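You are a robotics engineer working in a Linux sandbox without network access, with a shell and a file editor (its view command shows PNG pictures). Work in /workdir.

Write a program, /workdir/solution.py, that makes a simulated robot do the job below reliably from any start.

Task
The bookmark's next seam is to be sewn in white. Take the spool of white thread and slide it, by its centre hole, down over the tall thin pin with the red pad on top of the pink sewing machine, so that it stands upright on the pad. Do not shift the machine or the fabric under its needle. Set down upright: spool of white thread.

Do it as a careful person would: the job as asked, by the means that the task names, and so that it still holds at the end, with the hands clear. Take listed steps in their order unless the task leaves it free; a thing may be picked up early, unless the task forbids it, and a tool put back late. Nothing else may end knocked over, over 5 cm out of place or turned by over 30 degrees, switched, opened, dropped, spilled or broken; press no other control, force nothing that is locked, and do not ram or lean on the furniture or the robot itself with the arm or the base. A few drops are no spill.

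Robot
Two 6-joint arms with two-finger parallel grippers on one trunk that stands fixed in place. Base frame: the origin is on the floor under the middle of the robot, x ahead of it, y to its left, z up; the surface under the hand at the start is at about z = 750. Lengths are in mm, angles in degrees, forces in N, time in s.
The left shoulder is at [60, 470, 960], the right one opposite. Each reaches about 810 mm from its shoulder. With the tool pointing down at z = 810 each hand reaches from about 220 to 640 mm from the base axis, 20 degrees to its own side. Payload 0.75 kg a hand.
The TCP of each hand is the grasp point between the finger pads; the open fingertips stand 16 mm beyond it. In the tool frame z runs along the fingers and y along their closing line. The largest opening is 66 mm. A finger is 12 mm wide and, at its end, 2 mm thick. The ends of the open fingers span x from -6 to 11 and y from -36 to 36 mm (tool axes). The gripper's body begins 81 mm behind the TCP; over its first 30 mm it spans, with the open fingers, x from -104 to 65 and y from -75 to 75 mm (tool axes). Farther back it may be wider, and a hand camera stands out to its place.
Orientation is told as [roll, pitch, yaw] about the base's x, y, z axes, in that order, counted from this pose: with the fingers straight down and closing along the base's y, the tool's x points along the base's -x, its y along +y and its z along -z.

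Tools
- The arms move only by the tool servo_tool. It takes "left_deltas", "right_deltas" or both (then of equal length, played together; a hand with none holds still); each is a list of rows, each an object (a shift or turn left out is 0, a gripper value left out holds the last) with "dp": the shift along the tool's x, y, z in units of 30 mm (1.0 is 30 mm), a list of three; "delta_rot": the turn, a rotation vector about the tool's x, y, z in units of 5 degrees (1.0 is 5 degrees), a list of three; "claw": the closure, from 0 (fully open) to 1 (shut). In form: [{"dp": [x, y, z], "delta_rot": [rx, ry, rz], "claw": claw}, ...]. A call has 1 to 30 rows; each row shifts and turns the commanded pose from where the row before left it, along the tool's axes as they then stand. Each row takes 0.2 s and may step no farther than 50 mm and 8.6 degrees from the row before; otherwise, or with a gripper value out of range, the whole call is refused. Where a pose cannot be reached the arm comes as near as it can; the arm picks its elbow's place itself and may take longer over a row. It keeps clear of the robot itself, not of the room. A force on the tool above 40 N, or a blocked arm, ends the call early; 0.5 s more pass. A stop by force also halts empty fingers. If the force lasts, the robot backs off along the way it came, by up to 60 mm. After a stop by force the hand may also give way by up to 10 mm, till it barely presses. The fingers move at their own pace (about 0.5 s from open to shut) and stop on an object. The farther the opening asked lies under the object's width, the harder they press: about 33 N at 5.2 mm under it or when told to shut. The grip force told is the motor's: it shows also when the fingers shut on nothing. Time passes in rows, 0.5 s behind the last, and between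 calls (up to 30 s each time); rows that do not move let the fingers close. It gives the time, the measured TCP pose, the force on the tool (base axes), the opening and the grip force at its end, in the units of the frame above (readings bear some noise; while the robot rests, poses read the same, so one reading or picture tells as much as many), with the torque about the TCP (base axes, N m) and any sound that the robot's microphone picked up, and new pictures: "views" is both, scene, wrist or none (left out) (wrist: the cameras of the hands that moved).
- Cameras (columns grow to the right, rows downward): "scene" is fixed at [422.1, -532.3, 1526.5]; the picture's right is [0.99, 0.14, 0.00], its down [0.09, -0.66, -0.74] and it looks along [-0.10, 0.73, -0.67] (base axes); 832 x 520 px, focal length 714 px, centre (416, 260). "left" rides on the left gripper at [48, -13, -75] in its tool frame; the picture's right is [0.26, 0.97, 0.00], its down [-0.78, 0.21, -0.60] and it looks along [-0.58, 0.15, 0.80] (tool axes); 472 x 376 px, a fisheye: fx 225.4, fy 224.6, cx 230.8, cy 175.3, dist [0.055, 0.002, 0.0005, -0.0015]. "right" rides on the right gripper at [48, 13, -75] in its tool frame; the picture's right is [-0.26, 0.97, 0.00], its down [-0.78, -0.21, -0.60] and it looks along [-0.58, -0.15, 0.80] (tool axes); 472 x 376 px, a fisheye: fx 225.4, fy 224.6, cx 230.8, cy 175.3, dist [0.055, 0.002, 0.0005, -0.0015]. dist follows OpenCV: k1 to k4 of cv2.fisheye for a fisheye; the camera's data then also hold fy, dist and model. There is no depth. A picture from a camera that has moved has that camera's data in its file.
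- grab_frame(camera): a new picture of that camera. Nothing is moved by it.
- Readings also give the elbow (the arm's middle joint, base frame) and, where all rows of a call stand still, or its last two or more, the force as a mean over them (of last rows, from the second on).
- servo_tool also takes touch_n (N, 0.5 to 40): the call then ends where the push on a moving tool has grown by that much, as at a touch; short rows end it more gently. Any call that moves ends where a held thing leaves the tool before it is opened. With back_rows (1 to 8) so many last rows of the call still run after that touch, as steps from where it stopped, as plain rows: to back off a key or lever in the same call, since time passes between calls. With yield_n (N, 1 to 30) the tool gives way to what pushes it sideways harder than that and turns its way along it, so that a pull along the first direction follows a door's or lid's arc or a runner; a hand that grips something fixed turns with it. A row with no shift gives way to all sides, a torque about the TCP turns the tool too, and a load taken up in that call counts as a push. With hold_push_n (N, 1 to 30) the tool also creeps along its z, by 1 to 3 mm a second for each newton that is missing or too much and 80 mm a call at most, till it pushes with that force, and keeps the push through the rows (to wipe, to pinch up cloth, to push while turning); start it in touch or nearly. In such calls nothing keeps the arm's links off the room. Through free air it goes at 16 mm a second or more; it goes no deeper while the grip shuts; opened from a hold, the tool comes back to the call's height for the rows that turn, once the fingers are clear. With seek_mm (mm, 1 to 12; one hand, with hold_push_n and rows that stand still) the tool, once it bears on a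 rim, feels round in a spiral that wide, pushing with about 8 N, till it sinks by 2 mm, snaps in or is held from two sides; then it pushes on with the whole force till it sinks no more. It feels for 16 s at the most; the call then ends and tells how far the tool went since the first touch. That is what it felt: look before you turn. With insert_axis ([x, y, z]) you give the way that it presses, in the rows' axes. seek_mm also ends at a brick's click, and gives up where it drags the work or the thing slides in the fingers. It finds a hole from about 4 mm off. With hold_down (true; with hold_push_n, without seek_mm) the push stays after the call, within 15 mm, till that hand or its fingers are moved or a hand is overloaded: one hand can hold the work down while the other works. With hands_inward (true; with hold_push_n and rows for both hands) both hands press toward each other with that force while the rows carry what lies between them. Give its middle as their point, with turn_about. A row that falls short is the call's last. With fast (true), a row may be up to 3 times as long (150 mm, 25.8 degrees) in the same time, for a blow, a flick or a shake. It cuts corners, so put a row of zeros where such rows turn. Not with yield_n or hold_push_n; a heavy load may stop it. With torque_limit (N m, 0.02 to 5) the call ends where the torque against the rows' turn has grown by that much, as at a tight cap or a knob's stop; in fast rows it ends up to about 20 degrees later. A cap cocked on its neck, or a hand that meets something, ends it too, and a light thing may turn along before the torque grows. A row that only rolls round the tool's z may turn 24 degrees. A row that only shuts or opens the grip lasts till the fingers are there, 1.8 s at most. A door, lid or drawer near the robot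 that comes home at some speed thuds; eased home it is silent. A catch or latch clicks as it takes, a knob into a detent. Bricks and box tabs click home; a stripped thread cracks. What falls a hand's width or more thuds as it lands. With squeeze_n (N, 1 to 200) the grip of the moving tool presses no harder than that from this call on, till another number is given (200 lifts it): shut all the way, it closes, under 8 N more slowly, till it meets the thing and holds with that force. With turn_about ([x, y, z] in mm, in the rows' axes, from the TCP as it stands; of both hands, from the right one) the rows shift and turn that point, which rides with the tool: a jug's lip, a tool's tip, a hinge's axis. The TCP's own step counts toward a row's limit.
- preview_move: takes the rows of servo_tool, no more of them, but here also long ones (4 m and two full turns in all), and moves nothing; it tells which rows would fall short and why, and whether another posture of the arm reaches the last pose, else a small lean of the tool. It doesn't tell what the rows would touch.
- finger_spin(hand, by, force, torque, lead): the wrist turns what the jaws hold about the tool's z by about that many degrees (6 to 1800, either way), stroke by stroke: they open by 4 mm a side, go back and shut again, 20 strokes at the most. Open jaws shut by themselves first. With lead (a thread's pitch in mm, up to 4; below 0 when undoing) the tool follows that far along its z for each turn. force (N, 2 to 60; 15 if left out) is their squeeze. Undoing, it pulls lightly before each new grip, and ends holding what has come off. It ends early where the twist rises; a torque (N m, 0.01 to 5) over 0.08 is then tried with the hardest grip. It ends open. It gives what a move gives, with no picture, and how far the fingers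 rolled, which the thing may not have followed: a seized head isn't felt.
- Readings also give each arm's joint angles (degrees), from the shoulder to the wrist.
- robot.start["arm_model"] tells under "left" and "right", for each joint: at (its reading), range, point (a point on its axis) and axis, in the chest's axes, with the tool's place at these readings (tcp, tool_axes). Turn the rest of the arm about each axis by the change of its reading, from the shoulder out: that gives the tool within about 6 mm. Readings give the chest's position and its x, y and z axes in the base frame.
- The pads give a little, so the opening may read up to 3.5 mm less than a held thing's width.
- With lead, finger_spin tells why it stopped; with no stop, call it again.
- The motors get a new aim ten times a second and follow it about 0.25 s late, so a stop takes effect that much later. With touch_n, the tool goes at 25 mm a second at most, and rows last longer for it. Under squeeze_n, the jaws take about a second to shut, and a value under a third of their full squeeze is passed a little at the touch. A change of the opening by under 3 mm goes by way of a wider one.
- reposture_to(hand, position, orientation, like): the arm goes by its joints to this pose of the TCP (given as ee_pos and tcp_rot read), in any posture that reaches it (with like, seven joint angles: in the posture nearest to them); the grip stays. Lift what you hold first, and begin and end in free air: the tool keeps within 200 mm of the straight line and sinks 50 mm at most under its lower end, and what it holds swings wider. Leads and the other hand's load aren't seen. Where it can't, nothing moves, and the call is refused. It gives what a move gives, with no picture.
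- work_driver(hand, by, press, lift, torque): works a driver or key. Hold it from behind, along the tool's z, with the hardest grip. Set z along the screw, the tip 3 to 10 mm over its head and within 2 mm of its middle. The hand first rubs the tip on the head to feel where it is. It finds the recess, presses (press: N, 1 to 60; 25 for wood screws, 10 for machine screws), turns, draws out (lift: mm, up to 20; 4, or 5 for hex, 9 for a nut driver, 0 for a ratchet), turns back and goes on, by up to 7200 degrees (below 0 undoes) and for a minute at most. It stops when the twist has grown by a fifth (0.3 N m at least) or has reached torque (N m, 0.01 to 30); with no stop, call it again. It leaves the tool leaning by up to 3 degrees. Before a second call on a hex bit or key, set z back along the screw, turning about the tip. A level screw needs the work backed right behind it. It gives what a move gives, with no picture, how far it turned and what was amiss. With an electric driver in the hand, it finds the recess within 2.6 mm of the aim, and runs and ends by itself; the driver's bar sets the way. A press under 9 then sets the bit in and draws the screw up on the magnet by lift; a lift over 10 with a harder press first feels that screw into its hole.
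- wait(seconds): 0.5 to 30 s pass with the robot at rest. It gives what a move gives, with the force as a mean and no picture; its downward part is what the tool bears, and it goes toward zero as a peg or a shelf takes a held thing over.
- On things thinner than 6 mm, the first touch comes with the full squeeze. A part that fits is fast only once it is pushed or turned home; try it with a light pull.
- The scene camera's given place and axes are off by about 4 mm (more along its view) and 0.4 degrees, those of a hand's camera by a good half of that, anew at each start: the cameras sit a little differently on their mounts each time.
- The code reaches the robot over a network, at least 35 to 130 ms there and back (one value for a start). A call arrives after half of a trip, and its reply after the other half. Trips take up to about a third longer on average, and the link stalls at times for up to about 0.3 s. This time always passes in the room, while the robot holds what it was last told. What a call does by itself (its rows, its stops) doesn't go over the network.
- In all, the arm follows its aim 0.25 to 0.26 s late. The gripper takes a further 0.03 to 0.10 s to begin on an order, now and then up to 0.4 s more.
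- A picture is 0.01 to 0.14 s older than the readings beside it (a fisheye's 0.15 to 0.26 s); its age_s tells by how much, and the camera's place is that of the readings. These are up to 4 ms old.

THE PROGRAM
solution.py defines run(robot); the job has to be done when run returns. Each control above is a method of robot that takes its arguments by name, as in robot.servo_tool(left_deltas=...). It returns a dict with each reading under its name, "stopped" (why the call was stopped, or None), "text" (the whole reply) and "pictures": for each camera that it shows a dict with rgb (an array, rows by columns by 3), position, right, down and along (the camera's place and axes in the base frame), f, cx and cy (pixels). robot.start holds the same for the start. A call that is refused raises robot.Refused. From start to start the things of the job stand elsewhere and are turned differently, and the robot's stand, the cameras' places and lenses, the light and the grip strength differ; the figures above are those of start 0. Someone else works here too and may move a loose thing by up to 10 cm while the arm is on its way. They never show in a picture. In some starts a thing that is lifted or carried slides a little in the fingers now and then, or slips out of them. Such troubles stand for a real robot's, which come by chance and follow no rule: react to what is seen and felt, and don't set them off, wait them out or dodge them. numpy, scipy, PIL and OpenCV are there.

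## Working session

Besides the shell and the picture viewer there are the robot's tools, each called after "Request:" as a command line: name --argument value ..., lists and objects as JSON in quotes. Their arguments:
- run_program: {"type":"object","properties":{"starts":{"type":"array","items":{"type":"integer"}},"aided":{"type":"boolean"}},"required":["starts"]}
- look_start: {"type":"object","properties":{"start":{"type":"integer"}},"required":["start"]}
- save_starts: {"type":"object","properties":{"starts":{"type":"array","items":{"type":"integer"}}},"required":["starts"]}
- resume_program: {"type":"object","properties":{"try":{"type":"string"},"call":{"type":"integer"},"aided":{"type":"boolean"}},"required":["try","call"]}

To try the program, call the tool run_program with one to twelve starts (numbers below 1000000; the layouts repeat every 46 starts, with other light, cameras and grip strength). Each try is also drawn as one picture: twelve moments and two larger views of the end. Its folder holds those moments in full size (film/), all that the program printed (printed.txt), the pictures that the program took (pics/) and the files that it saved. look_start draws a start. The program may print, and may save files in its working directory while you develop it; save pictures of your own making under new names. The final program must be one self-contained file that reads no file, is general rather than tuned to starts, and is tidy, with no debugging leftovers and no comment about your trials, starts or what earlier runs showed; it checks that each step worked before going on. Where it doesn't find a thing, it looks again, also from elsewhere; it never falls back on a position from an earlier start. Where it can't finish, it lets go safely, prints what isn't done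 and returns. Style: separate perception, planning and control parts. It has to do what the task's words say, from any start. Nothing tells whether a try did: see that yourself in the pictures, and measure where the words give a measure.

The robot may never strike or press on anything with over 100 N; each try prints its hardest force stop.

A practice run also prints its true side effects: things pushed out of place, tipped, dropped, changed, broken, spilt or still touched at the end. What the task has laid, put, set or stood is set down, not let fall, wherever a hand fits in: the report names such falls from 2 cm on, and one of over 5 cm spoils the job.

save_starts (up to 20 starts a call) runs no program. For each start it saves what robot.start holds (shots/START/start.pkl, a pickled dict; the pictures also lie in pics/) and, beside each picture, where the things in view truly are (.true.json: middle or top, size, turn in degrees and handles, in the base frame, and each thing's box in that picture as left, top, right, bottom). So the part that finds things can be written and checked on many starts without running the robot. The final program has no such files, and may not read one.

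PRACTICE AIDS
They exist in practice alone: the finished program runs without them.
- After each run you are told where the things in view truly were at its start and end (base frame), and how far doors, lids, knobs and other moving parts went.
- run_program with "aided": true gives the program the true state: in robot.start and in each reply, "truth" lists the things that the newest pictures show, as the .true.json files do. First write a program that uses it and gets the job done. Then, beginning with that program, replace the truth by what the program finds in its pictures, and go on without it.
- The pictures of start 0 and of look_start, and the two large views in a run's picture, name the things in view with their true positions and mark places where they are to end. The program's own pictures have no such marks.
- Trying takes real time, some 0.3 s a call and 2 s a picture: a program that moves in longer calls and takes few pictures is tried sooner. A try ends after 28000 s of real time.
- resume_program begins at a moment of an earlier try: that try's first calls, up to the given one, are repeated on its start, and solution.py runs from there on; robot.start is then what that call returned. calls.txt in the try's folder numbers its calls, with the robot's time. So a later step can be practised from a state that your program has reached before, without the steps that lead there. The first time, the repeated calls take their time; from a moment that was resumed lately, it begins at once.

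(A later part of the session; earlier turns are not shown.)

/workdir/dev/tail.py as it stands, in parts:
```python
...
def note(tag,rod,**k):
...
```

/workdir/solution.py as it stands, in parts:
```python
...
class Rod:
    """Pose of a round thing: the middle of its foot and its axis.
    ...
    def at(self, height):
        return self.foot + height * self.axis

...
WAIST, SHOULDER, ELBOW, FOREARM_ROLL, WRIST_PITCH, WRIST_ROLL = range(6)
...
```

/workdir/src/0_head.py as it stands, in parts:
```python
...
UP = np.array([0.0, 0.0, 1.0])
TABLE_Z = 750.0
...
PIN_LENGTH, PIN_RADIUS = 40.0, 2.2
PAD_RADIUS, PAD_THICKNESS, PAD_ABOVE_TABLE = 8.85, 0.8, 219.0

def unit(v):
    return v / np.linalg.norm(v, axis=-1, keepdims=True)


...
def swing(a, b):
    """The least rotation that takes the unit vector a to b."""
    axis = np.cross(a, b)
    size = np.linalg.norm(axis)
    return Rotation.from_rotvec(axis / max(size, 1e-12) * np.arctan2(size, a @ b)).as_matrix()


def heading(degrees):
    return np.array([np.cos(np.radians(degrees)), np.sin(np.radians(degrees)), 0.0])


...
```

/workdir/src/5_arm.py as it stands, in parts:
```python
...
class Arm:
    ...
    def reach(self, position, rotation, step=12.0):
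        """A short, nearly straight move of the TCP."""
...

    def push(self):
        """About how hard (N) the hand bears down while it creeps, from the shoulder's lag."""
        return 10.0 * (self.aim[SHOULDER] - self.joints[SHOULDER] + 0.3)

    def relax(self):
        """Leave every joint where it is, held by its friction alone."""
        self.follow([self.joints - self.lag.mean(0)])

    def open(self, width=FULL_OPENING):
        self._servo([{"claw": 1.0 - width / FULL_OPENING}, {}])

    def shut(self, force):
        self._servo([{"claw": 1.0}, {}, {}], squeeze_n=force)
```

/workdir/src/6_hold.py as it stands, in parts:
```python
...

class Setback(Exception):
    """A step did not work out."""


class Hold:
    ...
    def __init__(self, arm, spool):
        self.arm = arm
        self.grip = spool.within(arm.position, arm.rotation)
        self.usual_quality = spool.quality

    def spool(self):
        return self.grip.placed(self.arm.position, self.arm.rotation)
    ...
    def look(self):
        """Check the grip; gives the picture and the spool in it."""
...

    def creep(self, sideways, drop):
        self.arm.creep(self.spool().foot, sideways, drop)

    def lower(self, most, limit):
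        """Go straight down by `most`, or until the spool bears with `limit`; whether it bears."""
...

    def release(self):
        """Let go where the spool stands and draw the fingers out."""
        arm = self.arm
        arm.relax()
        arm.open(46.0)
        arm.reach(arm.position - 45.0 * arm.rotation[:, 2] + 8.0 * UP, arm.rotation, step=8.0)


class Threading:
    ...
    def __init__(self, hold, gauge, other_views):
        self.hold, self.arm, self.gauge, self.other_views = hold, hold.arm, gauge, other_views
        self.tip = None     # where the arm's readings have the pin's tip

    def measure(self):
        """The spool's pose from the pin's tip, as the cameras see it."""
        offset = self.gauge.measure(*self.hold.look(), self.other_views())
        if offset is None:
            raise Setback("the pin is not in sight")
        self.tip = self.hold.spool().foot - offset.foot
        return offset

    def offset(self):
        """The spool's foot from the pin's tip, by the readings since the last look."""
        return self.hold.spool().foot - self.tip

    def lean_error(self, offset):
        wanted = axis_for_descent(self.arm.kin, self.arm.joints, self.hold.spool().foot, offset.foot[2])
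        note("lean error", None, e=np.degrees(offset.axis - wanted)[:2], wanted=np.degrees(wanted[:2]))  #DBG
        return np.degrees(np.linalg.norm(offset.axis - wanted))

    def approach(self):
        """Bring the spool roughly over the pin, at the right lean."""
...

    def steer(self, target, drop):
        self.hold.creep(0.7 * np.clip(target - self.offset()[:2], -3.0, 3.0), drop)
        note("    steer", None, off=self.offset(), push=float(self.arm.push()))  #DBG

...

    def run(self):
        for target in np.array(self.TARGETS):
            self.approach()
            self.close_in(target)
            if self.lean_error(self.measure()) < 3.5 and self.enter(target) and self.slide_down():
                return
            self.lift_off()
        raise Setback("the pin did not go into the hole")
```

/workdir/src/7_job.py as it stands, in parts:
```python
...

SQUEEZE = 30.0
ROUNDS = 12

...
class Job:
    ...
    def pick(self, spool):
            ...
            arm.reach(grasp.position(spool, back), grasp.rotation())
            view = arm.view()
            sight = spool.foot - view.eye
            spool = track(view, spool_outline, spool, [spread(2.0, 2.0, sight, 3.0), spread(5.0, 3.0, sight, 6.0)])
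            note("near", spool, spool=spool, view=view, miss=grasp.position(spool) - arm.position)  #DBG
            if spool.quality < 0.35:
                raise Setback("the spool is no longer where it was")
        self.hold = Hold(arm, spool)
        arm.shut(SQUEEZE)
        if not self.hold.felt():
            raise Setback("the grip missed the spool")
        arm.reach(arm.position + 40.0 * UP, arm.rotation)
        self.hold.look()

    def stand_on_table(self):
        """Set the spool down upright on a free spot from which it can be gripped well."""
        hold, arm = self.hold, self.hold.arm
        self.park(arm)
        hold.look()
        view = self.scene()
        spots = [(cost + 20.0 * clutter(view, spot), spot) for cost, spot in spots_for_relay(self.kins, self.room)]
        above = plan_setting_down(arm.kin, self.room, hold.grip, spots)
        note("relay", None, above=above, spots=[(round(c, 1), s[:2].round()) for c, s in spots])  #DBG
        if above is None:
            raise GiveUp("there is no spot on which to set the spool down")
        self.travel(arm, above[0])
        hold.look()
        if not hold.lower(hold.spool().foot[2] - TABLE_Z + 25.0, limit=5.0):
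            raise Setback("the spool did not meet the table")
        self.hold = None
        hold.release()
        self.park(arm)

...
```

```bash
cd /workdir && sed -i 's/= 8.85, 0.8, 219.0/= 8.85, 1.0, 219.0/' src/0_head.py && python - <<'EOF'
p='src/5_arm.py';s=open(p).read()
old=s[s.index("    def push(self):"):s.index("    def relax(self):")]
new='''    def push(self):
        """About how hard (N) the shoulder presses the hand down, its own friction included."""
        return 10.0 * (self.aim[SHOULDER] - self.joints[SHOULDER] + 0.3)

'''
s=s.replace(old,new)
open(p,'w').write(s)

p='src/6_hold.py';s=open(p).read()
old=s[s.index("    def creep(self, sideways"):s.index("    def release(self):")]
new='''    def creep(self, error, drop, free=False):
        """A fine step down that also works off a sideways error; `free` where nothing can be touched yet."""
        self.arm.creep(self.spool().foot, 0.6 * np.clip(error, -3.0, 3.0), drop)
        if free:
            self.friction = max(self.friction, min(self.arm.push(), 5.0))

    def load(self):
        """About how hard (N) the spool bears on something while it creeps down."""
        return self.arm.push() - self.friction

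    def lower_to_table(self):
        start = self.spool().foot
        for _ in range(45):
            foot = self.spool().foot
            self.creep((start - foot)[:2], 2.5 if self.load() < 0.5 else 1.3, free=start[2] - foot[2] < 12.0)
            note("    lower", None, way=start - self.spool().foot, load=float(self.load()))  #DBG
            if self.load() > 4.5:
                return
            if foot[2] < TABLE_Z - 25.0:
                break
        raise Setback("the spool did not meet the table")

'''
s=s.replace(old,new)
s=s.replace('''        self.usual_quality = spool.quality
''','''        self.usual_quality = spool.quality
        self.friction = 0.0     # the most that the arm has pushed while creeping down through free air
''')
s=s.replace('''class Setback(Exception):''','''FIRM_GRIP, LIGHT_GRIP = 30.0, 5.0       # N


class Setback(Exception):''')
old=s[s.index("    def measure(self):"):s.index("    def lean_error(")]
new='''    def measure(self):
        """The spool's pose from the pin's tip, as the cameras see it."""
        offset = self.gauge.measure(*self.hold.look(), self.other_views())
        if offset is None:
            raise Setback("the pin is not in sight")
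        spool = self.hold.spool()
        self.tip, self.levelling = spool.foot - offset.foot, swing(spool.axis, offset.axis)
        return offset

    def offset(self):
        """The same pose, by the arm's readings since the last look."""
        spool = self.hold.spool()
        return Rod(spool.foot - self.tip, self.levelling @ spool.axis)

    def height(self):
        return self.offset().foot[2]

'''
s=s.replace(old,new)
s=s.replace('''        self.tip = None     # where the arm's readings have the pin's tip
''','''        self.tip = None             # where the arm's readings have the pin's tip
        self.levelling = None       # the turn from the spool's read axis to its seen one
''')
old=s[s.index("    def steer(self"):s.index("    def run(self):")]
new='''    def error(self, target):
        """The sideways way to the target, of the middle of as much of the hole as the pin fills."""
        return target - self.offset().at(max(-self.height(), 0.0) / 2)[:2]

    def steer(self, target, drop):
        self.hold.creep(self.error(target), drop, free=self.height() > 8.0)
        note("    steer", None, off=self.offset().foot, load=float(self.hold.load()))  #DBG

    def close_in(self, target):
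        """Come down to just above the tip."""
        for _ in range(25):
            height = self.height()
            if (height < 7.5 and np.linalg.norm(self.error(target)) < 1.0) or self.hold.load() > 4.5:
                break
            self.steer(target, min(2.5, height - 5.0) if height > 6.0 else 0.0)

    def enter(self, target):
        """Feel for the hole; whether the pin is in it."""
        for _ in range(30):
            if self.height() < -6.0 or self.hold.load() > 4.5:
                break
            lined_up = np.linalg.norm(self.error(target)) < 0.9
            self.steer(target, 1.3 if lined_up or not -2.0 < self.height() < 4.0 else 0.0)
        offset = self.measure()
        return offset.foot[2] < -4.0 and np.linalg.norm(offset.foot[:2]) < 5.0

    def sink(self, goal):
        """Slide down the pin to that height, or until the spool bears on something."""
        for _ in range(30):
            near_pad = self.height() < 3.5 - PIN_LENGTH
            if self.height() < goal or self.hold.load() > (2.5 if near_pad else 5.0):
                break
            self.steer(np.zeros(2), 2.5 if self.hold.load() < 0.0 and not near_pad else 1.3)

    def slide_down(self):
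        """Lower the spool to the pad in a light grip, in which the pin can right it; whether it got there."""
        self.arm.shut(LIGHT_GRIP)
        self.sink(-18.0)
        self.measure()
        self.sink(-PIN_LENGTH - 4.0)
        self.hold.look()
        note("down", self.offset(), load=float(self.hold.load()))  #DBG
        return self.height() < 16.0 - PIN_LENGTH

    def lift_off(self):
        self.arm.relax()
        self.arm.shut(FIRM_GRIP)
        self.arm.reach(self.arm.position + max(self.HOVER - self.height(), 0.0) * UP, self.arm.rotation, step=5.0)

'''
s=s.replace(old,new)
open(p,'w').write(s)

p='src/7_job.py';s=open(p).read()
s=s.replace("SQUEEZE = 30.0\n","").replace("arm.shut(SQUEEZE)","arm.shut(FIRM_GRIP)")
s=s.replace('''        if not hold.lower(hold.spool().foot[2] - TABLE_Z + 25.0, limit=5.0):
            raise Setback("the spool did not meet the table")
''','''        hold.lower_to_table()
''')
open(p,'w').write(s)
EOF
cat > dev/e7.py <<'EOF'

_afd=axis_for_descent
def axis_for_descent(kin,q,foot,height):
    a=_afd(kin,q,foot,height)
    return unit(a+np.radians(6.0 if kin.shoulder[1]>0 else -5.0)*heading(q[0]))
EOF
cat src/*.py dev/e7.py dev/tail.py > solution.py; python -m py_compile solution.py
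```

```text
(no output)
```

Request:
run_program --starts '[13,42,7]' --aided true

```text
start 13: the program ran to its end; ended at 116 s after 87 calls; force stops 0; side effects: none; picture: runs/012_start13/film.png
truly, at the start (base frame, mm): spool of white thread middle [383.0, -39.0, 771.0], turned 172.0 degrees; spool pin top [522.0, 110.0, 969.0], turned -90.0 degrees; thread tension knob middle [466.0, 150.0, 924.0], turned to 135.0 degrees (shut 0.0, open 270.0); spindle cap middle [467.0, 101.0, 925.0], turned -90.0 degrees; top thread bobbin middle [475.0, 101.0, 924.0], turned -90.0 degrees; bobbin winder spindle middle [522.0, 68.0, 974.0], turned to -0.0 degrees (shut 0.0, open 360.0); sewing light button middle [485.0, 58.0, 930.0], slid to -0.0 (shut 0.0, open 2.0); start and stop button middle [471.0, 50.0, 854.0], slid to -0.0 (shut 0.0, open 2.0); handwheel middle [516.0, 7.0, 908.0], turned to -0.0 degrees (shut 0.0, open 360.0); sewing machine middle [514.0, 129.0, 879.0], turned -90.0 degrees; bobbin cover middle [485.0, 180.0, 802.0], slid to 0.0 (shut 0.0, open 34.0); presser foot lever middle [558.0, 177.0, 859.0], turned to -0.0 degrees (shut 0.0, open 75.0); presser foot middle [525.0, 179.0, 820.0], slid to 0.5 (shut 0.0, open 7.0); dotted fabric piece middle [511.0, 214.0, 802.0], its own corners [[467.0, 255.0, 795.0], [467.0, 173.0, 804.0], [555.0, 173.0, 804.0], [555.0, 254.0, 790.0]], 96% lying open; floral fabric piece middle [512.0, 215.0, 800.0], its own corners [[468.0, 254.0, 788.0], [468.0, 174.0, 803.0], [556.0, 174.0, 803.0], [556.0, 254.0, 789.0]], 98% lying open; lint brush middle [441.0, -66.0, 754.0], turned -82.0 degrees
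truly, at the end (base frame, mm): spool of white thread middle [522.0, 111.0, 990.0], turned -174.0 degrees; spool pin top [522.0, 110.0, 969.0], turned -90.0 degrees; thread take-up lever middle [488.0, 167.0, 942.0], turned to 0.2 degrees (shut 0.0, open 60.0); thread tension knob middle [466.0, 150.0, 924.0], turned to 135.0 degrees (shut 0.0, open 270.0); spindle cap middle [467.0, 101.0, 925.0], turned -90.0 degrees; top thread bobbin middle [475.0, 101.0, 924.0], turned -90.0 degrees; needle bar middle [520.0, 179.0, 854.0], slid to 0.0 (shut 0.0, open 15.0); bobbin winder spindle middle [522.0, 68.0, 974.0], turned to 0.0 degrees (shut 0.0, open 360.0); sewing light button middle [485.0, 58.0, 930.0], slid to -0.0 (shut 0.0, open 2.0); presser foot lever middle [558.0, 177.0, 859.0], turned to -0.0 degrees (shut 0.0, open 75.0); yellow-headed pin middle [508.0, 219.0, 805.0], turned -89.0 degrees; dotted fabric piece middle [511.0, 214.0, 802.0], its own corners [[467.0, 255.0, 794.0], [467.0, 173.0, 804.0], [555.0, 173.0, 804.0], [554.0, 254.0, 790.0]], 98% lying open; floral fabric piece middle [512.0, 215.0, 800.0], its own corners [[468.0, 254.0, 788.0], [468.0, 174.0, 803.0], [556.0, 174.0, 803.0], [556.0, 254.0, 788.0]], 98% lying open; bobbin cover middle [485.0, 180.0, 802.0], slid to 0.0 (shut 0.0, open 34.0); presser foot middle [525.0, 179.0, 820.0], slid to 0.5 (shut 0.0, open 7.0); speed switch middle [478.0, 49.0, 905.0], slid to 0.0 (shut 0.0, open 10.0)
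truly, parts that move: thread tension knob turns from 0 (shut) to 270 (open) degrees: 135 at the start, 135 to 135 on the way, 135 at the end; bobbin winder spindle turns from 0 (shut) to 360 (open) degrees: -0 at the start, -0 to -0 on the way, 0 at the end; sewing light button slides from 0 (shut) to 2 (open) mm: -0 at the start, -0 to -0 on the way, -0 at the end; start and stop button slides from 0 (shut) to 2 (open) mm: -0 at the start, -0 to -0 on the way, -0 at the end; handwheel turns from 0 (shut) to 360 (open) degrees: -0 at the start, -0 to -0 on the way, 0 at the end; bobbin cover slides from 0 (shut) to 34 (open) mm: 0 at the start, 0 to 0 on the way, 0 at the end; presser foot lever turns from 0 (shut) to 75 (open) degrees: -0 at the start, -0 to -0 on the way, -0 at the end; presser foot slides from 0 (shut) to 7 (open) mm: 0.5 at the start, 0.5 to 0.6 on the way, 0.5 at the end
Done: the spool of white thread stands on the pad, over the pin.

start 42: the program ran to its end; ended at 119 s after 97 calls; force stops 0; side effects: none; picture: runs/012_start42/film.png
truly, at the start (base frame, mm): spool of white thread middle [276.0, -158.0, 771.0], turned 18.0 degrees; spool pin top [482.0, -327.0, 969.0], turned -135.0 degrees; bobbin winder spindle middle [453.0, -356.0, 974.0], turned to -0.0 degrees (shut 0.0, open 360.0); handwheel middle [405.0, -395.0, 908.0], turned to -0.0 degrees (shut 0.0, open 360.0); spindle cap middle [437.0, -294.0, 925.0], turned -135.0 degrees; top thread bobbin middle [442.0, -300.0, 924.0], turned -135.0 degrees; thread tension knob middle [471.0, -259.0, 924.0], turned to 135.0 degrees (shut 0.0, open 270.0); start and stop button middle [404.0, -333.0, 854.0], slid to -0.0 (shut 0.0, open 2.0); sewing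 machine middle [490.0, -308.0, 879.0], turned -135.0 degrees; lint brush middle [300.0, -394.0, 754.0], turned -127.0 degrees; needle bar middle [529.0, -277.0, 854.0], slid to 0.1 (shut 0.0, open 15.0); presser foot lever middle [556.0, -305.0, 859.0], turned to -0.0 degrees (shut 0.0, open 75.0); presser foot middle [533.0, -280.0, 820.0], slid to 0.5 (shut 0.0, open 7.0); bobbin cover middle [505.0, -251.0, 802.0], slid to 0.0 (shut 0.0, open 34.0)
truly, at the end (base frame, mm): spool of white thread middle [482.0, -328.0, 990.0], turned -51.0 degrees; spool pin top [482.0, -327.0, 969.0], turned -135.0 degrees; bobbin winder spindle middle [452.0, -357.0, 974.0], turned to 0.0 degrees (shut 0.0, open 360.0); sewing light button middle [419.0, -337.0, 930.0], slid to -0.0 (shut 0.0, open 2.0); handwheel middle [405.0, -395.0, 908.0], turned to 0.0 degrees (shut 0.0, open 360.0); speed switch middle [408.0, -339.0, 905.0], slid to 0.0 (shut 0.0, open 10.0); spindle cap middle [437.0, -294.0, 925.0], turned -135.0 degrees; top thread bobbin middle [443.0, -300.0, 924.0], turned -135.0 degrees; thread tension knob middle [471.0, -260.0, 924.0], turned to 135.0 degrees (shut 0.0, open 270.0); start and stop button middle [404.0, -333.0, 854.0], slid to -0.0 (shut 0.0, open 2.0); sewing machine middle [490.0, -308.0, 879.0], turned -135.0 degrees; needle bar middle [530.0, -277.0, 854.0], slid to 0.2 (shut 0.0, open 15.0); presser foot lever middle [556.0, -305.0, 859.0], turned to -0.0 degrees (shut 0.0, open 75.0); lint brush middle [300.0, -394.0, 754.0], turned -127.0 degrees; presser foot middle [533.0, -281.0, 820.0], slid to 0.7 (shut 0.0, open 7.0); bobbin cover middle [505.0, -252.0, 802.0], slid to 0.0 (shut 0.0, open 34.0)
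truly, parts that move: bobbin winder spindle turns from 0 (shut) to 360 (open) degrees: -0 at the start, -0 to -0 on the way, 0 at the end; handwheel turns from 0 (shut) to 360 (open) degrees: -0 at the start, -0 to -0 on the way, 0 at the end; thread tension knob turns from 0 (shut) to 270 (open) degrees: 135 at the start, 135 to 135 on the way, 135 at the end; start and stop button slides from 0 (shut) to 2 (open) mm: -0 at the start, -0 to -0 on the way, -0 at the end; needle bar slides from 0 (shut) to 15 (open) mm: 0.1 at the start, -0.1 to 0.6 on the way, 0.2 at the end; presser foot lever turns from 0 (shut) to 75 (open) degrees: -0 at the start, -0 to -0 on the way, -0 at the end; presser foot slides from 0 (shut) to 7 (open) mm: 0.5 at the start, 0.4 to 0.7 on the way, 0.7 at the end; bobbin cover slides from 0 (shut) to 34 (open) mm: 0 at the start, 0 to 0 on the way, 0 at the end
Done: the spool of white thread stands on the pad, over the pin.

start 7: the program ran to its end; ended at 100 s after 84 calls; force stops 0; side effects: none; picture: runs/012_start7/film.png
truly, at the start (base frame, mm): spool of white thread middle [394.0, -201.0, 771.0], turned 166.0 degrees; spool pin top [522.0, 10.0, 969.0], turned -90.0 degrees; thread tension knob middle [466.0, 50.0, 924.0], turned to 135.0 degrees (shut 0.0, open 270.0); spindle cap middle [467.0, 1.0, 925.0], turned -90.0 degrees; top thread bobbin middle [475.0, 1.0, 924.0], turned -90.0 degrees; bobbin winder spindle middle [522.0, -32.0, 974.0], turned to -0.0 degrees (shut 0.0, open 360.0); handwheel middle [516.0, -93.0, 908.0], turned to -0.0 degrees (shut 0.0, open 360.0); start and stop button middle [471.0, -50.0, 854.0], slid to -0.0 (shut 0.0, open 2.0); sewing machine middle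 [514.0, 29.0, 879.0], turned -90.0 degrees; bobbin cover middle [485.0, 80.0, 802.0], slid to 0.0 (shut 0.0, open 34.0); presser foot lever middle [558.0, 77.0, 859.0], turned to -0.0 degrees (shut 0.0, open 75.0); presser foot middle [525.0, 79.0, 820.0], slid to 0.5 (shut 0.0, open 7.0); lint brush middle [441.0, -166.0, 754.0], turned -82.0 degrees; dotted fabric piece middle [511.0, 114.0, 802.0], its own corners [[467.0, 155.0, 795.0], [467.0, 73.0, 804.0], [555.0, 73.0, 804.0], [555.0, 154.0, 790.0]], 96% lying open; floral fabric piece middle [512.0, 115.0, 800.0], its own corners [[468.0, 154.0, 788.0], [468.0, 74.0, 803.0], [556.0, 74.0, 803.0], [556.0, 154.0, 789.0]], 98% lying open
truly, at the end (base frame, mm): spool of white thread middle [522.0, 9.0, 990.0], turned 169.0 degrees; spool pin top [522.0, 10.0, 969.0], turned -90.0 degrees; thread take-up lever middle [488.0, 67.0, 941.0], turned to 0.4 degrees (shut 0.0, open 60.0); handwheel middle [516.0, -93.0, 908.0], turned to 0.0 degrees (shut 0.0, open 360.0); thread tension knob middle [466.0, 50.0, 924.0], turned to 135.0 degrees (shut 0.0, open 270.0); sewing light button middle [485.0, -42.0, 930.0], slid to -0.0 (shut 0.0, open 2.0); speed switch middle [478.0, -51.0, 905.0], slid to 0.0 (shut 0.0, open 10.0); bobbin winder spindle middle [522.0, -32.0, 974.0], turned to 0.0 degrees (shut 0.0, open 360.0); checked cotton middle [545.0, -475.0, 764.0], its own corners [[462.0, -372.0, 768.0], [459.0, -566.0, 763.0], [616.0, -573.0, 763.0], [619.0, -379.0, 764.0]], 100% lying open; lint brush middle [441.0, -166.0, 754.0], turned -82.0 degrees; wool pressing mat middle [540.0, -470.0, 756.0], turned -90.0 degrees; spindle cap middle [467.0, 1.0, 925.0], turned -90.0 degrees; start and stop button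 middle [471.0, -50.0, 854.0], slid to -0.0 (shut 0.0, open 2.0); needle bar middle [520.0, 79.0, 854.0], slid to 0.6 (shut 0.0, open 15.0); top thread bobbin middle [475.0, 1.0, 924.0], turned -90.0 degrees; pin dish middle [580.0, 380.0, 756.0], turned -90.0 degrees
truly, parts that move: thread tension knob turns from 0 (shut) to 270 (open) degrees: 135 at the start, 135 to 135 on the way, 135 at the end; bobbin winder spindle turns from 0 (shut) to 360 (open) degrees: -0 at the start, -0 to -0 on the way, 0 at the end; handwheel turns from 0 (shut) to 360 (open) degrees: -0 at the start, -0 to -0 on the way, 0 at the end; start and stop button slides from 0 (shut) to 2 (open) mm: -0 at the start, -0 to -0 on the way, -0 at the end; bobbin cover slides from 0 (shut) to 34 (open) mm: 0 at the start, 0 to 0 on the way, 0 at the end; presser foot lever turns from 0 (shut) to 75 (open) degrees: -0 at the start, -0 to -0 on the way, -0 at the end; presser foot slides from 0 (shut) to 7 (open) mm: 0.5 at the start, 0.5 to 0.6 on the way, 0.5 at the end; needle bar slides from 0 (shut) to 15 (open) mm: 0.1 at the start, 0.1 to 0.6 on the way, 0.6 at the end
Done: the spool of white thread stands on the pad, over the pin.
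```

```bash
cd /workdir && cat build.sh && wc -l src/*.py && ls dev runs | head -100
```

```text
#!/bin/bash
# build.sh dev|final
cd /workdir
if [ "$1" = final ]; then cat src/*.py | grep -v '#DBG' > solution.py; else cat src/*.py dev/tail.py > solution.py; fi
python -m pyflakes solution.py 2>/dev/null || python -m py_compile solution.py
   53 src/0_head.py
  288 src/1_fit.py
  157 src/2_find.py
  127 src/2b_gauge.py
  126 src/3_kin.py
  274 src/4_plan.py
  120 src/5_arm.py
  173 src/6_hold.py
  217 src/7_job.py
 1535 total
dev:
base.py
cov.py
cov2.py
dbg.py
e1.py
e2.py
e3.py
e4.py
e5.py
e6.py
e7.py
montage.py
p1.py
p2.py
p3.py
p4.py
q1.py
q2.py
show.sh
sol.py
t1.py
t2.py
t3.py
tail.py
v1.py
v2.py
v3.py
v4.py
w1.py
w2.py
w3.py
w4.py
w5.py
w6.py
w7.py
w8.py
w9.py

runs:
004_start2
005_start17
005_start2
005_start6
006_start13
006_start9
007_start9
008_start9
009_start13
009_start17
009_start3
009_start9
010_start0
010_start1
010_start11
010_start35
010_start36
010_start4
010_start42
010_start5
011_start0
011_start35
011_start42
011_start5
012_start13
012_start42
012_start7
```

```bash
cd /workdir && cat src/0_head.py src/1_fit.py src/2_find.py
```

```text
"""Slide the spool of white thread down over the sewing machine's spool pin.

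Lengths are in mm, angles in degrees, all in the robot's base frame.
"""
from dataclasses import dataclass, field
from itertools import product

import cv2
import numpy as np
from scipy.spatial.transform import Rotation

UP = np.array([0.0, 0.0, 1.0])
TABLE_Z = 750.0

# Sizes of the things.
SPOOL_HEIGHT, FLANGE_RADIUS, THREAD_RADIUS, HOLE_RADIUS = 42.0, 13.0, 12.25, 2.9
FLANGE_THICKNESS, GROOVE_HEIGHT = 2.0, 2.35
PIN_LENGTH, PIN_RADIUS = 40.0, 2.2
PAD_RADIUS, PAD_THICKNESS, PAD_ABOVE_TABLE = 8.85, 1.0, 219.0


def unit(v):
    return v / np.linalg.norm(v, axis=-1, keepdims=True)


def turn(axis, degrees):
    """Rotation matrix about the axis 'x', 'y' or 'z'."""
    c, s = np.cos(np.radians(degrees)), np.sin(np.radians(degrees))
    i, j = {"x": (1, 2), "y": (2, 0), "z": (0, 1)}[axis]
    m = np.eye(3)
    m[i, i], m[i, j], m[j, i], m[j, j] = c, -s, s, c
    return m


def swing(a, b):
    """The least rotation that takes the unit vector a to b."""
    axis = np.cross(a, b)
    size = np.linalg.norm(axis)
    return Rotation.from_rotvec(axis / max(size, 1e-12) * np.arctan2(size, a @ b)).as_matrix()


def heading(degrees):
    return np.array([np.cos(np.radians(degrees)), np.sin(np.radians(degrees)), 0.0])


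def bearing(v):
    return float(np.degrees(np.arctan2(v[1], v[0])))


def wrap(degrees):
    return (degrees + 180.0) % 360.0 - 180.0


# ----------------------------------------------------------------------------
# Perception: cameras, and the fit of a round thing's outline to a picture
# ----------------------------------------------------------------------------

class View:
    """One picture with its camera's geometry."""

    def __init__(self, picture):
        self.rgb = np.asarray(picture["rgb"], np.float32)
        self.eye = np.array(picture["position"], float)
        u, _, vt = np.linalg.svd(np.array([picture[k] for k in ("right", "down", "along")], float))
        self.axes = u @ vt
        self.focal = np.array([picture["f"], picture.get("fy", picture["f"])], float)
        self.centre = np.array([picture["cx"], picture["cy"]], float)
        self.dist = np.array(picture["dist"], float) if picture.get("model") == "fisheye" else None
        mix = np.array([[0.3, 0.55, 0.15], [0.7, -0.7, 0.0], [-0.35, -0.35, 0.7]], np.float32)
        self.planes = self.rgb @ mix.T          # brightness, red-green, blue-yellow
        self._blurred = {}

    def _stretch(self, angle):
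        return np.polyval(np.r_[self.dist[::-1], 1.0], angle * angle)

    def project(self, points):
        local = (np.asarray(points, float) - self.eye) @ self.axes.T
        if self.dist is None:
            scale = 1.0 / np.maximum(local[..., 2], 1e-6)
        else:
            radius = np.hypot(local[..., 0], local[..., 1]) + 1e-9
            angle = np.arctan2(radius, local[..., 2])
            scale = angle * self._stretch(np.minimum(angle, 1.6)) / radius
        return self.centre + self.focal * local[..., :2] * scale[..., None]

    def rays(self, pixels):
        xy = (np.asarray(pixels, float) - self.centre) / self.focal
        if self.dist is None:
            return unit(np.concatenate([xy, np.ones_like(xy[..., :1])], -1)) @ self.axes
        angle = radius = np.linalg.norm(xy, axis=-1, keepdims=True) + 1e-9
        for _ in range(10):
            angle = radius / self._stretch(angle)
        return np.concatenate([xy / radius * np.sin(angle), np.cos(angle)], -1) @ self.axes

    def at_height(self, pixels, z):
        """Where the pixels' rays meet the level z (far away if they don't)."""
        rays = self.rays(pixels)
        return self.eye + rays * ((z - self.eye[2]) / np.minimum(rays[..., 2:], -1e-3))

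    def pixels_per_mm(self, point):
        return self.focal[0] / np.linalg.norm(point - self.eye)

    def shows(self, pixels, margin=2.0):
        size = np.array(self.rgb.shape[1::-1])
        return np.all((pixels >= margin) & (pixels <= size - 1 - margin), axis=-1)

    def sample(self, pixels, blur=0.6):
        """Brightness and colour at the pixels, as (..., 3)."""
        if blur not in self._blurred:
            self._blurred[blur] = cv2.GaussianBlur(self.planes, (0, 0), blur)
        grid = np.asarray(pixels, np.float32).reshape(len(pixels), -1, 2)
        values = cv2.remap(self._blurred[blur], grid, None, cv2.INTER_LINEAR,
                           borderMode=cv2.BORDER_REPLICATE)
        return values.reshape(pixels.shape[:-1] + (3,))


@dataclass
class Rod:
    """Pose of a round thing: the middle of its foot and its axis.

    A change of it is 5 numbers: a shift and the axis's lean (radians) two ways.
    """
    foot: np.ndarray
    axis: np.ndarray = field(default_factory=UP.copy)
    cov: np.ndarray = None
    quality: float = 0.0

    def at(self, height):
        return self.foot + height * self.axis

    def across(self):
        return swing(UP, self.axis)[:, :2]

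    def changed(self, delta):
        return Rod(self.foot + delta[:3], unit(self.axis + self.across() @ delta[3:]))

    def change_to(self, other):
        return np.r_[other.foot - self.foot, other.axis @ self.across()]

    def placed(self, position, rotation):
        """This pose, given in a tool's frame, in the base frame."""
        return Rod(position + rotation @ self.foot, rotation @ self.axis, quality=self.quality)

    def within(self, position, rotation):
        """The inverse of placed."""
        return self.placed(-rotation.T @ position, rotation.T)

    def lies(self):
        return abs(self.axis[2]) < 0.5


def spread(shift, lean, along=None, extra=0.0):
    """Covariance of a Rod, with an extra doubt along one direction."""
    cov = np.diag(np.r_[np.broadcast_to(shift, 3), np.radians([lean, lean])] ** 2)
    if along is not None:
        cov[:3, :3] += extra ** 2 * np.outer(unit(along), unit(along))
    return cov


EDGE, DARK_INSIDE, RED_INSIDE, DARK_LINE = range(4)


class Outline:
    """Short pieces of the contours that a round thing shows to an eye."""
    POINTS = 5

    def __init__(self, rod, eye):
        self.rod = rod
        self.eye_height = (eye - rod.foot) @ rod.axis
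        toward = eye - rod.at(self.eye_height)
        self.eye_distance = np.linalg.norm(toward)
        self.front = unit(toward)
        self.side = np.cross(rod.axis, self.front)
        self.pieces = []

    def _limb_angle(self, radius):
        return np.arccos(min(radius / self.eye_distance, 1.0))

    def _add(self, heights, radius, angles, kind, weight):
        heights, angles = np.broadcast_arrays(heights, angles)
        outward = np.outer(np.cos(angles), self.front) + np.outer(np.sin(angles), self.side)
        points = self.rod.foot + np.outer(heights, self.rod.axis) + radius * outward
        for chunk, out in zip(points.reshape(-1, self.POINTS, 3), outward.reshape(-1, self.POINTS, 3)):
            self.pieces.append((chunk, out, kind, weight))

    def _steps(self, first, last, count):
        n = count * self.POINTS
        return first + (last - first) * (np.arange(n) + 0.5) / n

    def limbs(self, low, high, radius, count, weight=1.0):
        for sign in (-1, 1):
            self._add(self._steps(low, high, count), radius, sign * self._limb_angle(radius), EDGE, weight)

    def near_arc(self, height, radius, count, kind=EDGE, weight=1.0):
        limit = self._limb_angle(radius) * 0.9
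        self._add(height, radius, self._steps(-limit, limit, count), kind, weight)

    def far_arc(self, height, radius, count, kind=EDGE, weight=1.0):
        limit = (np.pi - self._limb_angle(radius)) * 0.9
        self._add(height, radius, np.pi + self._steps(-limit, limit, count), kind, weight)

    def ring(self, height, radius, count, kind, weight=1.0):
        self._add(height, radius, self._steps(-np.pi, np.pi, count), kind, weight)

    def slope_to(self, height):
        """Sine of the angle at which the eye looks down on that level."""
        rise = self.eye_height - height
        return rise / np.hypot(rise, self.eye_distance)


def spool_outline(rod, view):
    o = Outline(rod, view.eye)
    scale = view.pixels_per_mm(rod.foot)
    o.limbs(3.5, SPOOL_HEIGHT - 3.5, THREAD_RADIUS, 6)
    for end, inward in ((0.0, 1), (SPOOL_HEIGHT, -1)):
        facing = -inward * o.slope_to(end)
        if facing < 0.02 or facing > 0.12:
            o.near_arc(end, FLANGE_RADIUS, 6, weight=0.7)
        if facing >= 0.02:
            o.far_arc(end, FLANGE_RADIUS, 6, weight=0.7)
        if facing > 0.2:
            o.ring(end, HOLE_RADIUS, 6, DARK_INSIDE)
        if scale > 1.2 and facing < 0.2:
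            o.near_arc(end + inward * GROOVE_HEIGHT, THREAD_RADIUS, 6, DARK_LINE, 0.7)
        if scale > 1.2:
            o.limbs(end + inward * 0.3, end + inward * (FLANGE_THICKNESS - 0.3), FLANGE_RADIUS, 1, 0.5)
    return o


def pin_outline(rod, view):
    o = Outline(rod, view.eye)
    o.limbs(3.0, PIN_LENGTH, PIN_RADIUS, 8)
    o.far_arc(0.0, PAD_RADIUS, 7, RED_INSIDE)
    o.near_arc(-PAD_THICKNESS, PAD_RADIUS, 7, RED_INSIDE)
    o.near_arc(PIN_LENGTH, PIN_RADIUS, 2)
    if o.slope_to(PIN_LENGTH) > 0.15:
        o.far_arc(PIN_LENGTH, PIN_RADIUS, 2)
    return o


class Contours:
    """An outline as it lies in a picture, and how it moves there with the pose."""

    def __init__(self, view, outline, hidden=None):
        points, outward, kind, weight = (np.array(x) for x in zip(*outline.pieces))
        pixels = view.project(points)
        keep = view.shows(pixels).all(1)
        if hidden is not None:
            keep &= ~hidden(points).any(1)
        self.full_weight = weight.sum()
        points, outward, self.pixels = points[keep], outward[keep], pixels[keep]
        self.view, self.kind, self.weight = view, kind[keep], weight[keep]
        tangent = unit(np.gradient(self.pixels, axis=1) + 1e-9)
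        normal = tangent[..., ::-1] * [1, -1]
        out = view.project(points + 0.1 * outward) - self.pixels
        self.normal = normal * np.where((normal * out).sum((1, 2)) < 0, -1, 1)[:, None, None]
        rod = outline.rod
        turns = np.cross(rod.axis, rod.across().T)
        moves = [np.broadcast_to(e, points.shape) for e in np.eye(3)]
        moves += [np.cross(t, points - rod.foot) for t in turns]
        self.motion = np.stack([(view.project(points + 0.01 * m) - self.pixels) / 0.01 for m in moves], -1)
        self.slope = np.einsum("spk,spkd->sd", self.normal, self.motion) / Outline.POINTS

    def response(self, inner, middle, outer):
        """How strongly each piece shows, from the colours across it (..., pieces, 3)."""
        step = outer - inner
        line = np.minimum(inner[..., 0], outer[..., 0]) - middle[..., 0]
        choices = [np.linalg.norm(step, axis=-1), step[..., 0],
                   0.5 * (step[..., 0] - step[..., 1]), 2.0 * line]
        return np.maximum(np.choose(self.kind, choices), 0.0)

    def rough_scores(self, deltas, blur):
        pixels = self.pixels[:, ::2] + np.einsum("spkd,md->mspk", self.motion[:, ::2], deltas)
        reach = (0.6 + blur) * self.normal[:, ::2]
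        r = self.response(*(self.view.sample(pixels + k * reach, blur).mean(2) for k in (-1, 0, 1)))
        return (r / (r + 14.0)) @ self.weight

    def peaks(self, reach):
        """Offsets and strengths (offsets, pieces) of the edges found across the pieces."""
        offsets = np.arange(-reach - 1.5, reach + 1.6, 0.5)
        profile = self.view.sample(self.pixels + offsets[:, None, None, None] * self.normal).mean(2)
        r = self.response(profile[:-4], profile[2:-2], profile[4:])
        before, here, after = r[:-2], r[1:-1], r[2:]
        is_peak = (here > before) & (here >= after)
        shift = 0.25 * (after - before) / np.maximum(2 * here - before - after, 1e-6)
        strength = np.where(is_peak, here ** 2 / (here ** 2 + 30.0) * (0.6 + 0.4 * here / (here + 25.0)), 0.0)
        return offsets[3:-3, None] + np.where(is_peak, shift, 0.0), strength


EDGE_NOISE = 0.4        # pixels, of one piece of contour


def refine(view, outline_of, start, prior, hidden):
    """Draw a pose onto the nearest edges; gives the Rod and its score."""
    information = np.linalg.inv(prior.cov)
    rod = start
    for reach, widths in ((4.0, (1.6, 1.2, 0.9)), (2.5, (0.9, 0.7, 0.6)), (2.0, (0.6, 0.55, 0.55))):
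        c = Contours(view, outline_of(rod, view), hidden)
        if len(c.weight) < 6:
            return Rod(prior.foot, prior.axis, prior.cov), -np.inf
        offsets, strength = c.peaks(reach)
        to_prior, delta = rod.change_to(prior), np.zeros(5)
        for width in widths:
            match = strength * np.exp(-0.5 * ((offsets - c.slope @ delta) / width) ** 2)
            share = match / (match.sum(0) + 0.15) * strength * c.weight / EDGE_NOISE ** 2
            total = information + (c.slope.T * share.sum(0)) @ c.slope
            delta = np.linalg.solve(total, information @ to_prior + c.slope.T @ (share * offsets).sum(0))
        rod = rod.changed(delta)
    support = match.max(0) @ c.weight
    rod.cov, rod.quality = np.linalg.inv(total), support / c.weight.sum()
    off = rod.change_to(prior)
    return rod, support - 0.12 * off @ information @ off


def fit(view, outline_of, prior, hidden=None, samples=1500):
    """The pose near the prior at which the outline lies best on the picture's edges."""
    rng = np.random.default_rng(0)
    c = Contours(view, outline_of(prior, view), hidden)
    starts = [np.zeros(5)]
    if samples and len(c.weight) >= 6:
        root = np.linalg.cholesky(prior.cov)
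        stir = (root.T @ c.slope.T @ c.slope @ root) / len(c.weight)
        cloud = 1.2 * rng.standard_normal((samples, 5))
        for blur, jitter in ((1.6, 2.0), (1.6, 1.2), (1.0, 0.8), (1.0, 0.5), (0.6, 0.0)):
            score = c.rough_scores(cloud @ root.T, blur) - 0.08 * (cloud ** 2).sum(1)
            best = []
            for i in np.argsort(-score)[:samples // 4]:
                gap = (cloud[best] - cloud[i]) @ root.T @ c.slope.T
                if len(best) < 20 and np.all(gap.std(1) + np.abs(gap).mean(1) > 1.5):
                    best.append(i)
            cloud = cloud[best]
            if jitter:
                kernel = np.linalg.cholesky(np.linalg.inv(stir / jitter ** 2 * 3 + 4 * np.eye(5)))
                noise = rng.standard_normal((len(cloud), 24, 5)) @ kernel.T
                noise[:, 0] = 0
                cloud = (cloud[:, None] + noise).reshape(-1, 5)
        starts += list(cloud[:6] @ root.T)
    results = [refine(view, outline_of, prior.changed(d), prior, hidden) for d in starts]
    return max(results, key=lambda result: result[1])[0]


# ----------------------------------------------------------------------------
# Perception: finding the pin, the machine and the spool
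# ----------------------------------------------------------------------------

WORK_MIDDLE = np.array([420.0, 0.0, TABLE_Z + 100.0])

# The machine's bed, pillar and arm, from the pad: levels of (height, lengthwise span, span back to front).
MACHINE_BLOCKS = (((-219, (-92, 130), (-46, 62)), (-170, (-92, 130), (-42, 56))),
                  ((-170, (-92, -25), (-42, 56)), (-20, (-75, -25), (-22, 34))),
                  ((-80, (-75, 100), (-28, 44)), (-8, (-60, 90), (-18, 30))))
MACHINE_BOBBIN = np.array([-9.0, 47.0, -42.0])


def in_work_area(points):
    x, y = points[..., 0], points[..., 1]
    return (x > 120) & (np.hypot(x - 60, np.abs(y) - 470) < 830) & (np.abs(y) < 700)


def local_maxima(image, sigma, least):
    """Pixels (column, row) of the blobs in a one-plane image, strongest first."""
    smooth = cv2.GaussianBlur(image, (0, 0), sigma)
    rows, columns = np.nonzero((smooth >= cv2.dilate(smooth, np.ones((5, 5)))) & (smooth > least))
    return np.c_[columns, rows][np.argsort(-smooth[rows, columns])].astype(float)


def circle(radii, count=12):
    return np.concatenate([r * np.array([heading(a) for a in np.arange(count) * 360 / count]) for r in radii])


def redness(planes):
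    return (planes[..., 1] - 0.6 * np.maximum(-planes[..., 2] - 0.5 * planes[..., 1], 0)) / (planes[..., 0] + 15)


def near_pixel(view, pixels, point, slack):
    """Which pixels may show a point, given the doubt (mm) about it and about the camera's aim."""
    aim = 0.12 if view.dist is not None else 0.02
    reach = aim * view.focal[0] + slack * view.pixels_per_mm(point)
    return np.linalg.norm(pixels - view.project(point), axis=-1) < reach


def find_pin(view, expected=None, hidden=None):
    """The thin pin on its red pad, anywhere or near where it is expected."""
    scale = view.pixels_per_mm(WORK_MIDDLE + 120 * UP if expected is None else expected)
    red = np.clip(redness(view.planes), 0, 0.6)
    pixels = local_maxima(red - cv2.GaussianBlur(red, (0, 0), 12 * scale), 3.2 * scale, 0.04)
    if expected is None:
        feet = view.at_height(pixels, TABLE_Z + PAD_ABOVE_TABLE)
        feet = feet[in_work_area(feet)]
    else:
        pixels = pixels[near_pixel(view, pixels, expected, 18.0)]
        feet = view.eye + view.rays(pixels) * np.linalg.norm(expected - view.eye)
    fixed = view.dist is None
    best = None
    for foot in feet[:10]:
        prior = Rod(foot, cov=spread(2.5, 0.4 if fixed else 3.5, foot - view.eye, 4.0 if fixed else 10.0))
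        pin = fit(view, pin_outline, prior, hidden, samples=600)
        pad = view.project(pin.foot + circle([6.0]))
        if not view.shows(pad, 0).any():
            continue
        contrast = np.median(redness(view.sample(pad[view.shows(pad, 0)])))
        around = view.sample(view.project(pin.foot - 4 * UP + circle([15.0])))
        pale = np.mean((redness(around) < 0.6 * contrast) & (around[:, 0] > 70))
        pin.quality *= min(contrast / 0.25, 1.0) * (0.4 + 0.6 * pale)
        if pin.quality > (0.22 if best is None else best.quality):
            best = pin
    return best


def machine_heading(view, pin):
    """The direction from the pin to the machine's needle end, by its pink silhouette and its red bobbin.

    Only headings are tried at which the machine's front is toward the robot.
    """
    planes = cv2.GaussianBlur(view.planes, (0, 0), 1.5)
    telling = (planes[..., 0] > 70) & (planes[..., 0] < 248)        # neither dark nor washed out
    tint = (planes[..., 1] + 0.5 * planes[..., 2]) / (planes[..., 0] + 15)
    pink = np.clip((tint - np.median(tint[telling & (planes[..., 0] > 120)]) - 0.008) / 0.015, 0, 1)
    votes = np.where(telling, pink - 0.3, 0.0)
    blocks = [np.array([(a, b, z) for z, lengths, widths in levels for a in lengths for b in widths], float)
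              for levels in MACHINE_BLOCKS]
    scale = view.pixels_per_mm(pin.foot)

    def score(angle):
        mask = np.zeros(votes.shape, np.uint8)
        for corners in blocks:
            pixels = view.project(pin.foot + corners @ turn("z", angle).T)
            cv2.fillConvexPoly(mask, cv2.convexHull(pixels.round().astype(np.int32)), 1)
        bobbin = view.project(pin.foot + turn("z", angle) @ MACHINE_BOBBIN + circle([3.0], 6))
        off_pad = np.linalg.norm(bobbin - view.project(pin.foot), axis=1) > 15.0 * scale
        red = np.mean(np.clip(redness(view.sample(bobbin, 2.0)), 0.0, 0.5) * off_pad)
        return votes[mask > 0].sum() / (180.0 * scale) ** 2 + 0.15 * red

    return float(max(bearing(pin.foot) + np.arange(15.0, 166.0, 3.0), key=score))


def thread_is_white(view, spool):
    """The thread must be about as pale as the spool's end and have no colour of its own."""
    o = Outline(spool, view.eye)
    side = np.array([spool.at(h) + THREAD_RADIUS * unit(o.front + k * o.side)
                     for h in (10, 18, 26) for k in (-0.5, 0, 0.5)])
    thread = view.sample(view.project(side)).mean(0)
    end = np.median(view.sample(view.project(spool.at(SPOOL_HEIGHT) + circle([8.0]))), 0)
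    tint = np.linalg.norm(thread[1:] / thread[0] - end[1:] / end[0])
    return end[0] > 80.0 and thread[0] > 0.4 * end[0] and tint < 0.12


def find_standing_spool(view, expected=None):
    """The white spool standing on the table, found by the dark hole in its pale end."""
    scale = view.pixels_per_mm(WORK_MIDDLE - 60 * UP if expected is None else expected)
    bright = np.log(cv2.GaussianBlur(view.planes[..., 0], (0, 0), 0.6) + 10)
    size = 2 * int(4.5 * scale + 1.5) + 1
    kernel = cv2.getStructuringElement(cv2.MORPH_ELLIPSE, (size, size))
    pixels = local_maxima(cv2.morphologyEx(bright, cv2.MORPH_BLACKHAT, kernel), max(scale, 0.8), 0.04)
    tops = view.at_height(pixels, TABLE_Z + SPOOL_HEIGHT)
    keep = in_work_area(tops) if expected is None else near_pixel(view, pixels, expected + SPOOL_HEIGHT * UP, 25.0)
    pixels, tops = pixels[keep], tops[keep]
    if not len(tops):
        return None
    rings = view.sample(view.project(tops[:, None] + circle([6.0, 9.0])))
    level = rings[..., 0].mean(1)
    hole = view.sample(pixels[:, None], 1.0)[:, 0, 0]
    likeness = np.minimum((rings[..., 0].min(1) - hole) / level, 0.4) - 2.0 * rings[..., 0].std(1) / level
    likeness[level < 90] = -1.0
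    fixed = view.dist is None
    best = None
    for i in np.argsort(-likeness)[:6]:
        if likeness[i] < -0.02:
            break
        sight = tops[i] - view.eye
        doubt = 4.0 if fixed else 0.12 * np.linalg.norm(sight)
        prior = Rod(tops[i] - SPOOL_HEIGHT * UP, cov=spread(1.5, 0.4 if fixed else 3.0, sight, doubt))
        spool = fit(view, spool_outline, prior, samples=600)
        spool.quality += 0.5 * likeness[i]
        if spool.quality > (0.4 if best is None else best.quality) and thread_is_white(view, spool):
            best = spool
    return best


def spool_on_pad(view, pad):
    """Whether the white spool stands where this camera has the pad."""
    spool = fit(view, spool_outline, Rod(pad, cov=spread(1.5, 2.0, pad - view.eye, 2.0)))
    miss = np.linalg.norm(view.project(spool.foot) - view.project(pad)) / view.pixels_per_mm(pad)
    red = np.median(redness(view.sample(view.project(pad + circle([6.0])))))
    note("on pad", spool, spool=spool, view=view, miss=float(miss), red=float(red))  #DBG
    return spool.quality > 0.35 and miss < 6.0 and red < 0.15 and thread_is_white(view, spool)


def clutter(view, spot):
    """How far the picture around a spot on the table is from bare, pale table top."""
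    pixels = view.project(spot + circle([8.0, 16.0, 24.0, 32.0, 40.0], 24))
    if not view.shows(pixels).all():
        return 1.0
    planes = view.sample(pixels, 1.0)
    level = np.median(planes[:, 0])
    return float(np.abs(planes - np.median(planes, 0)).max() / (level + 1.0) + (level < 100.0))
```

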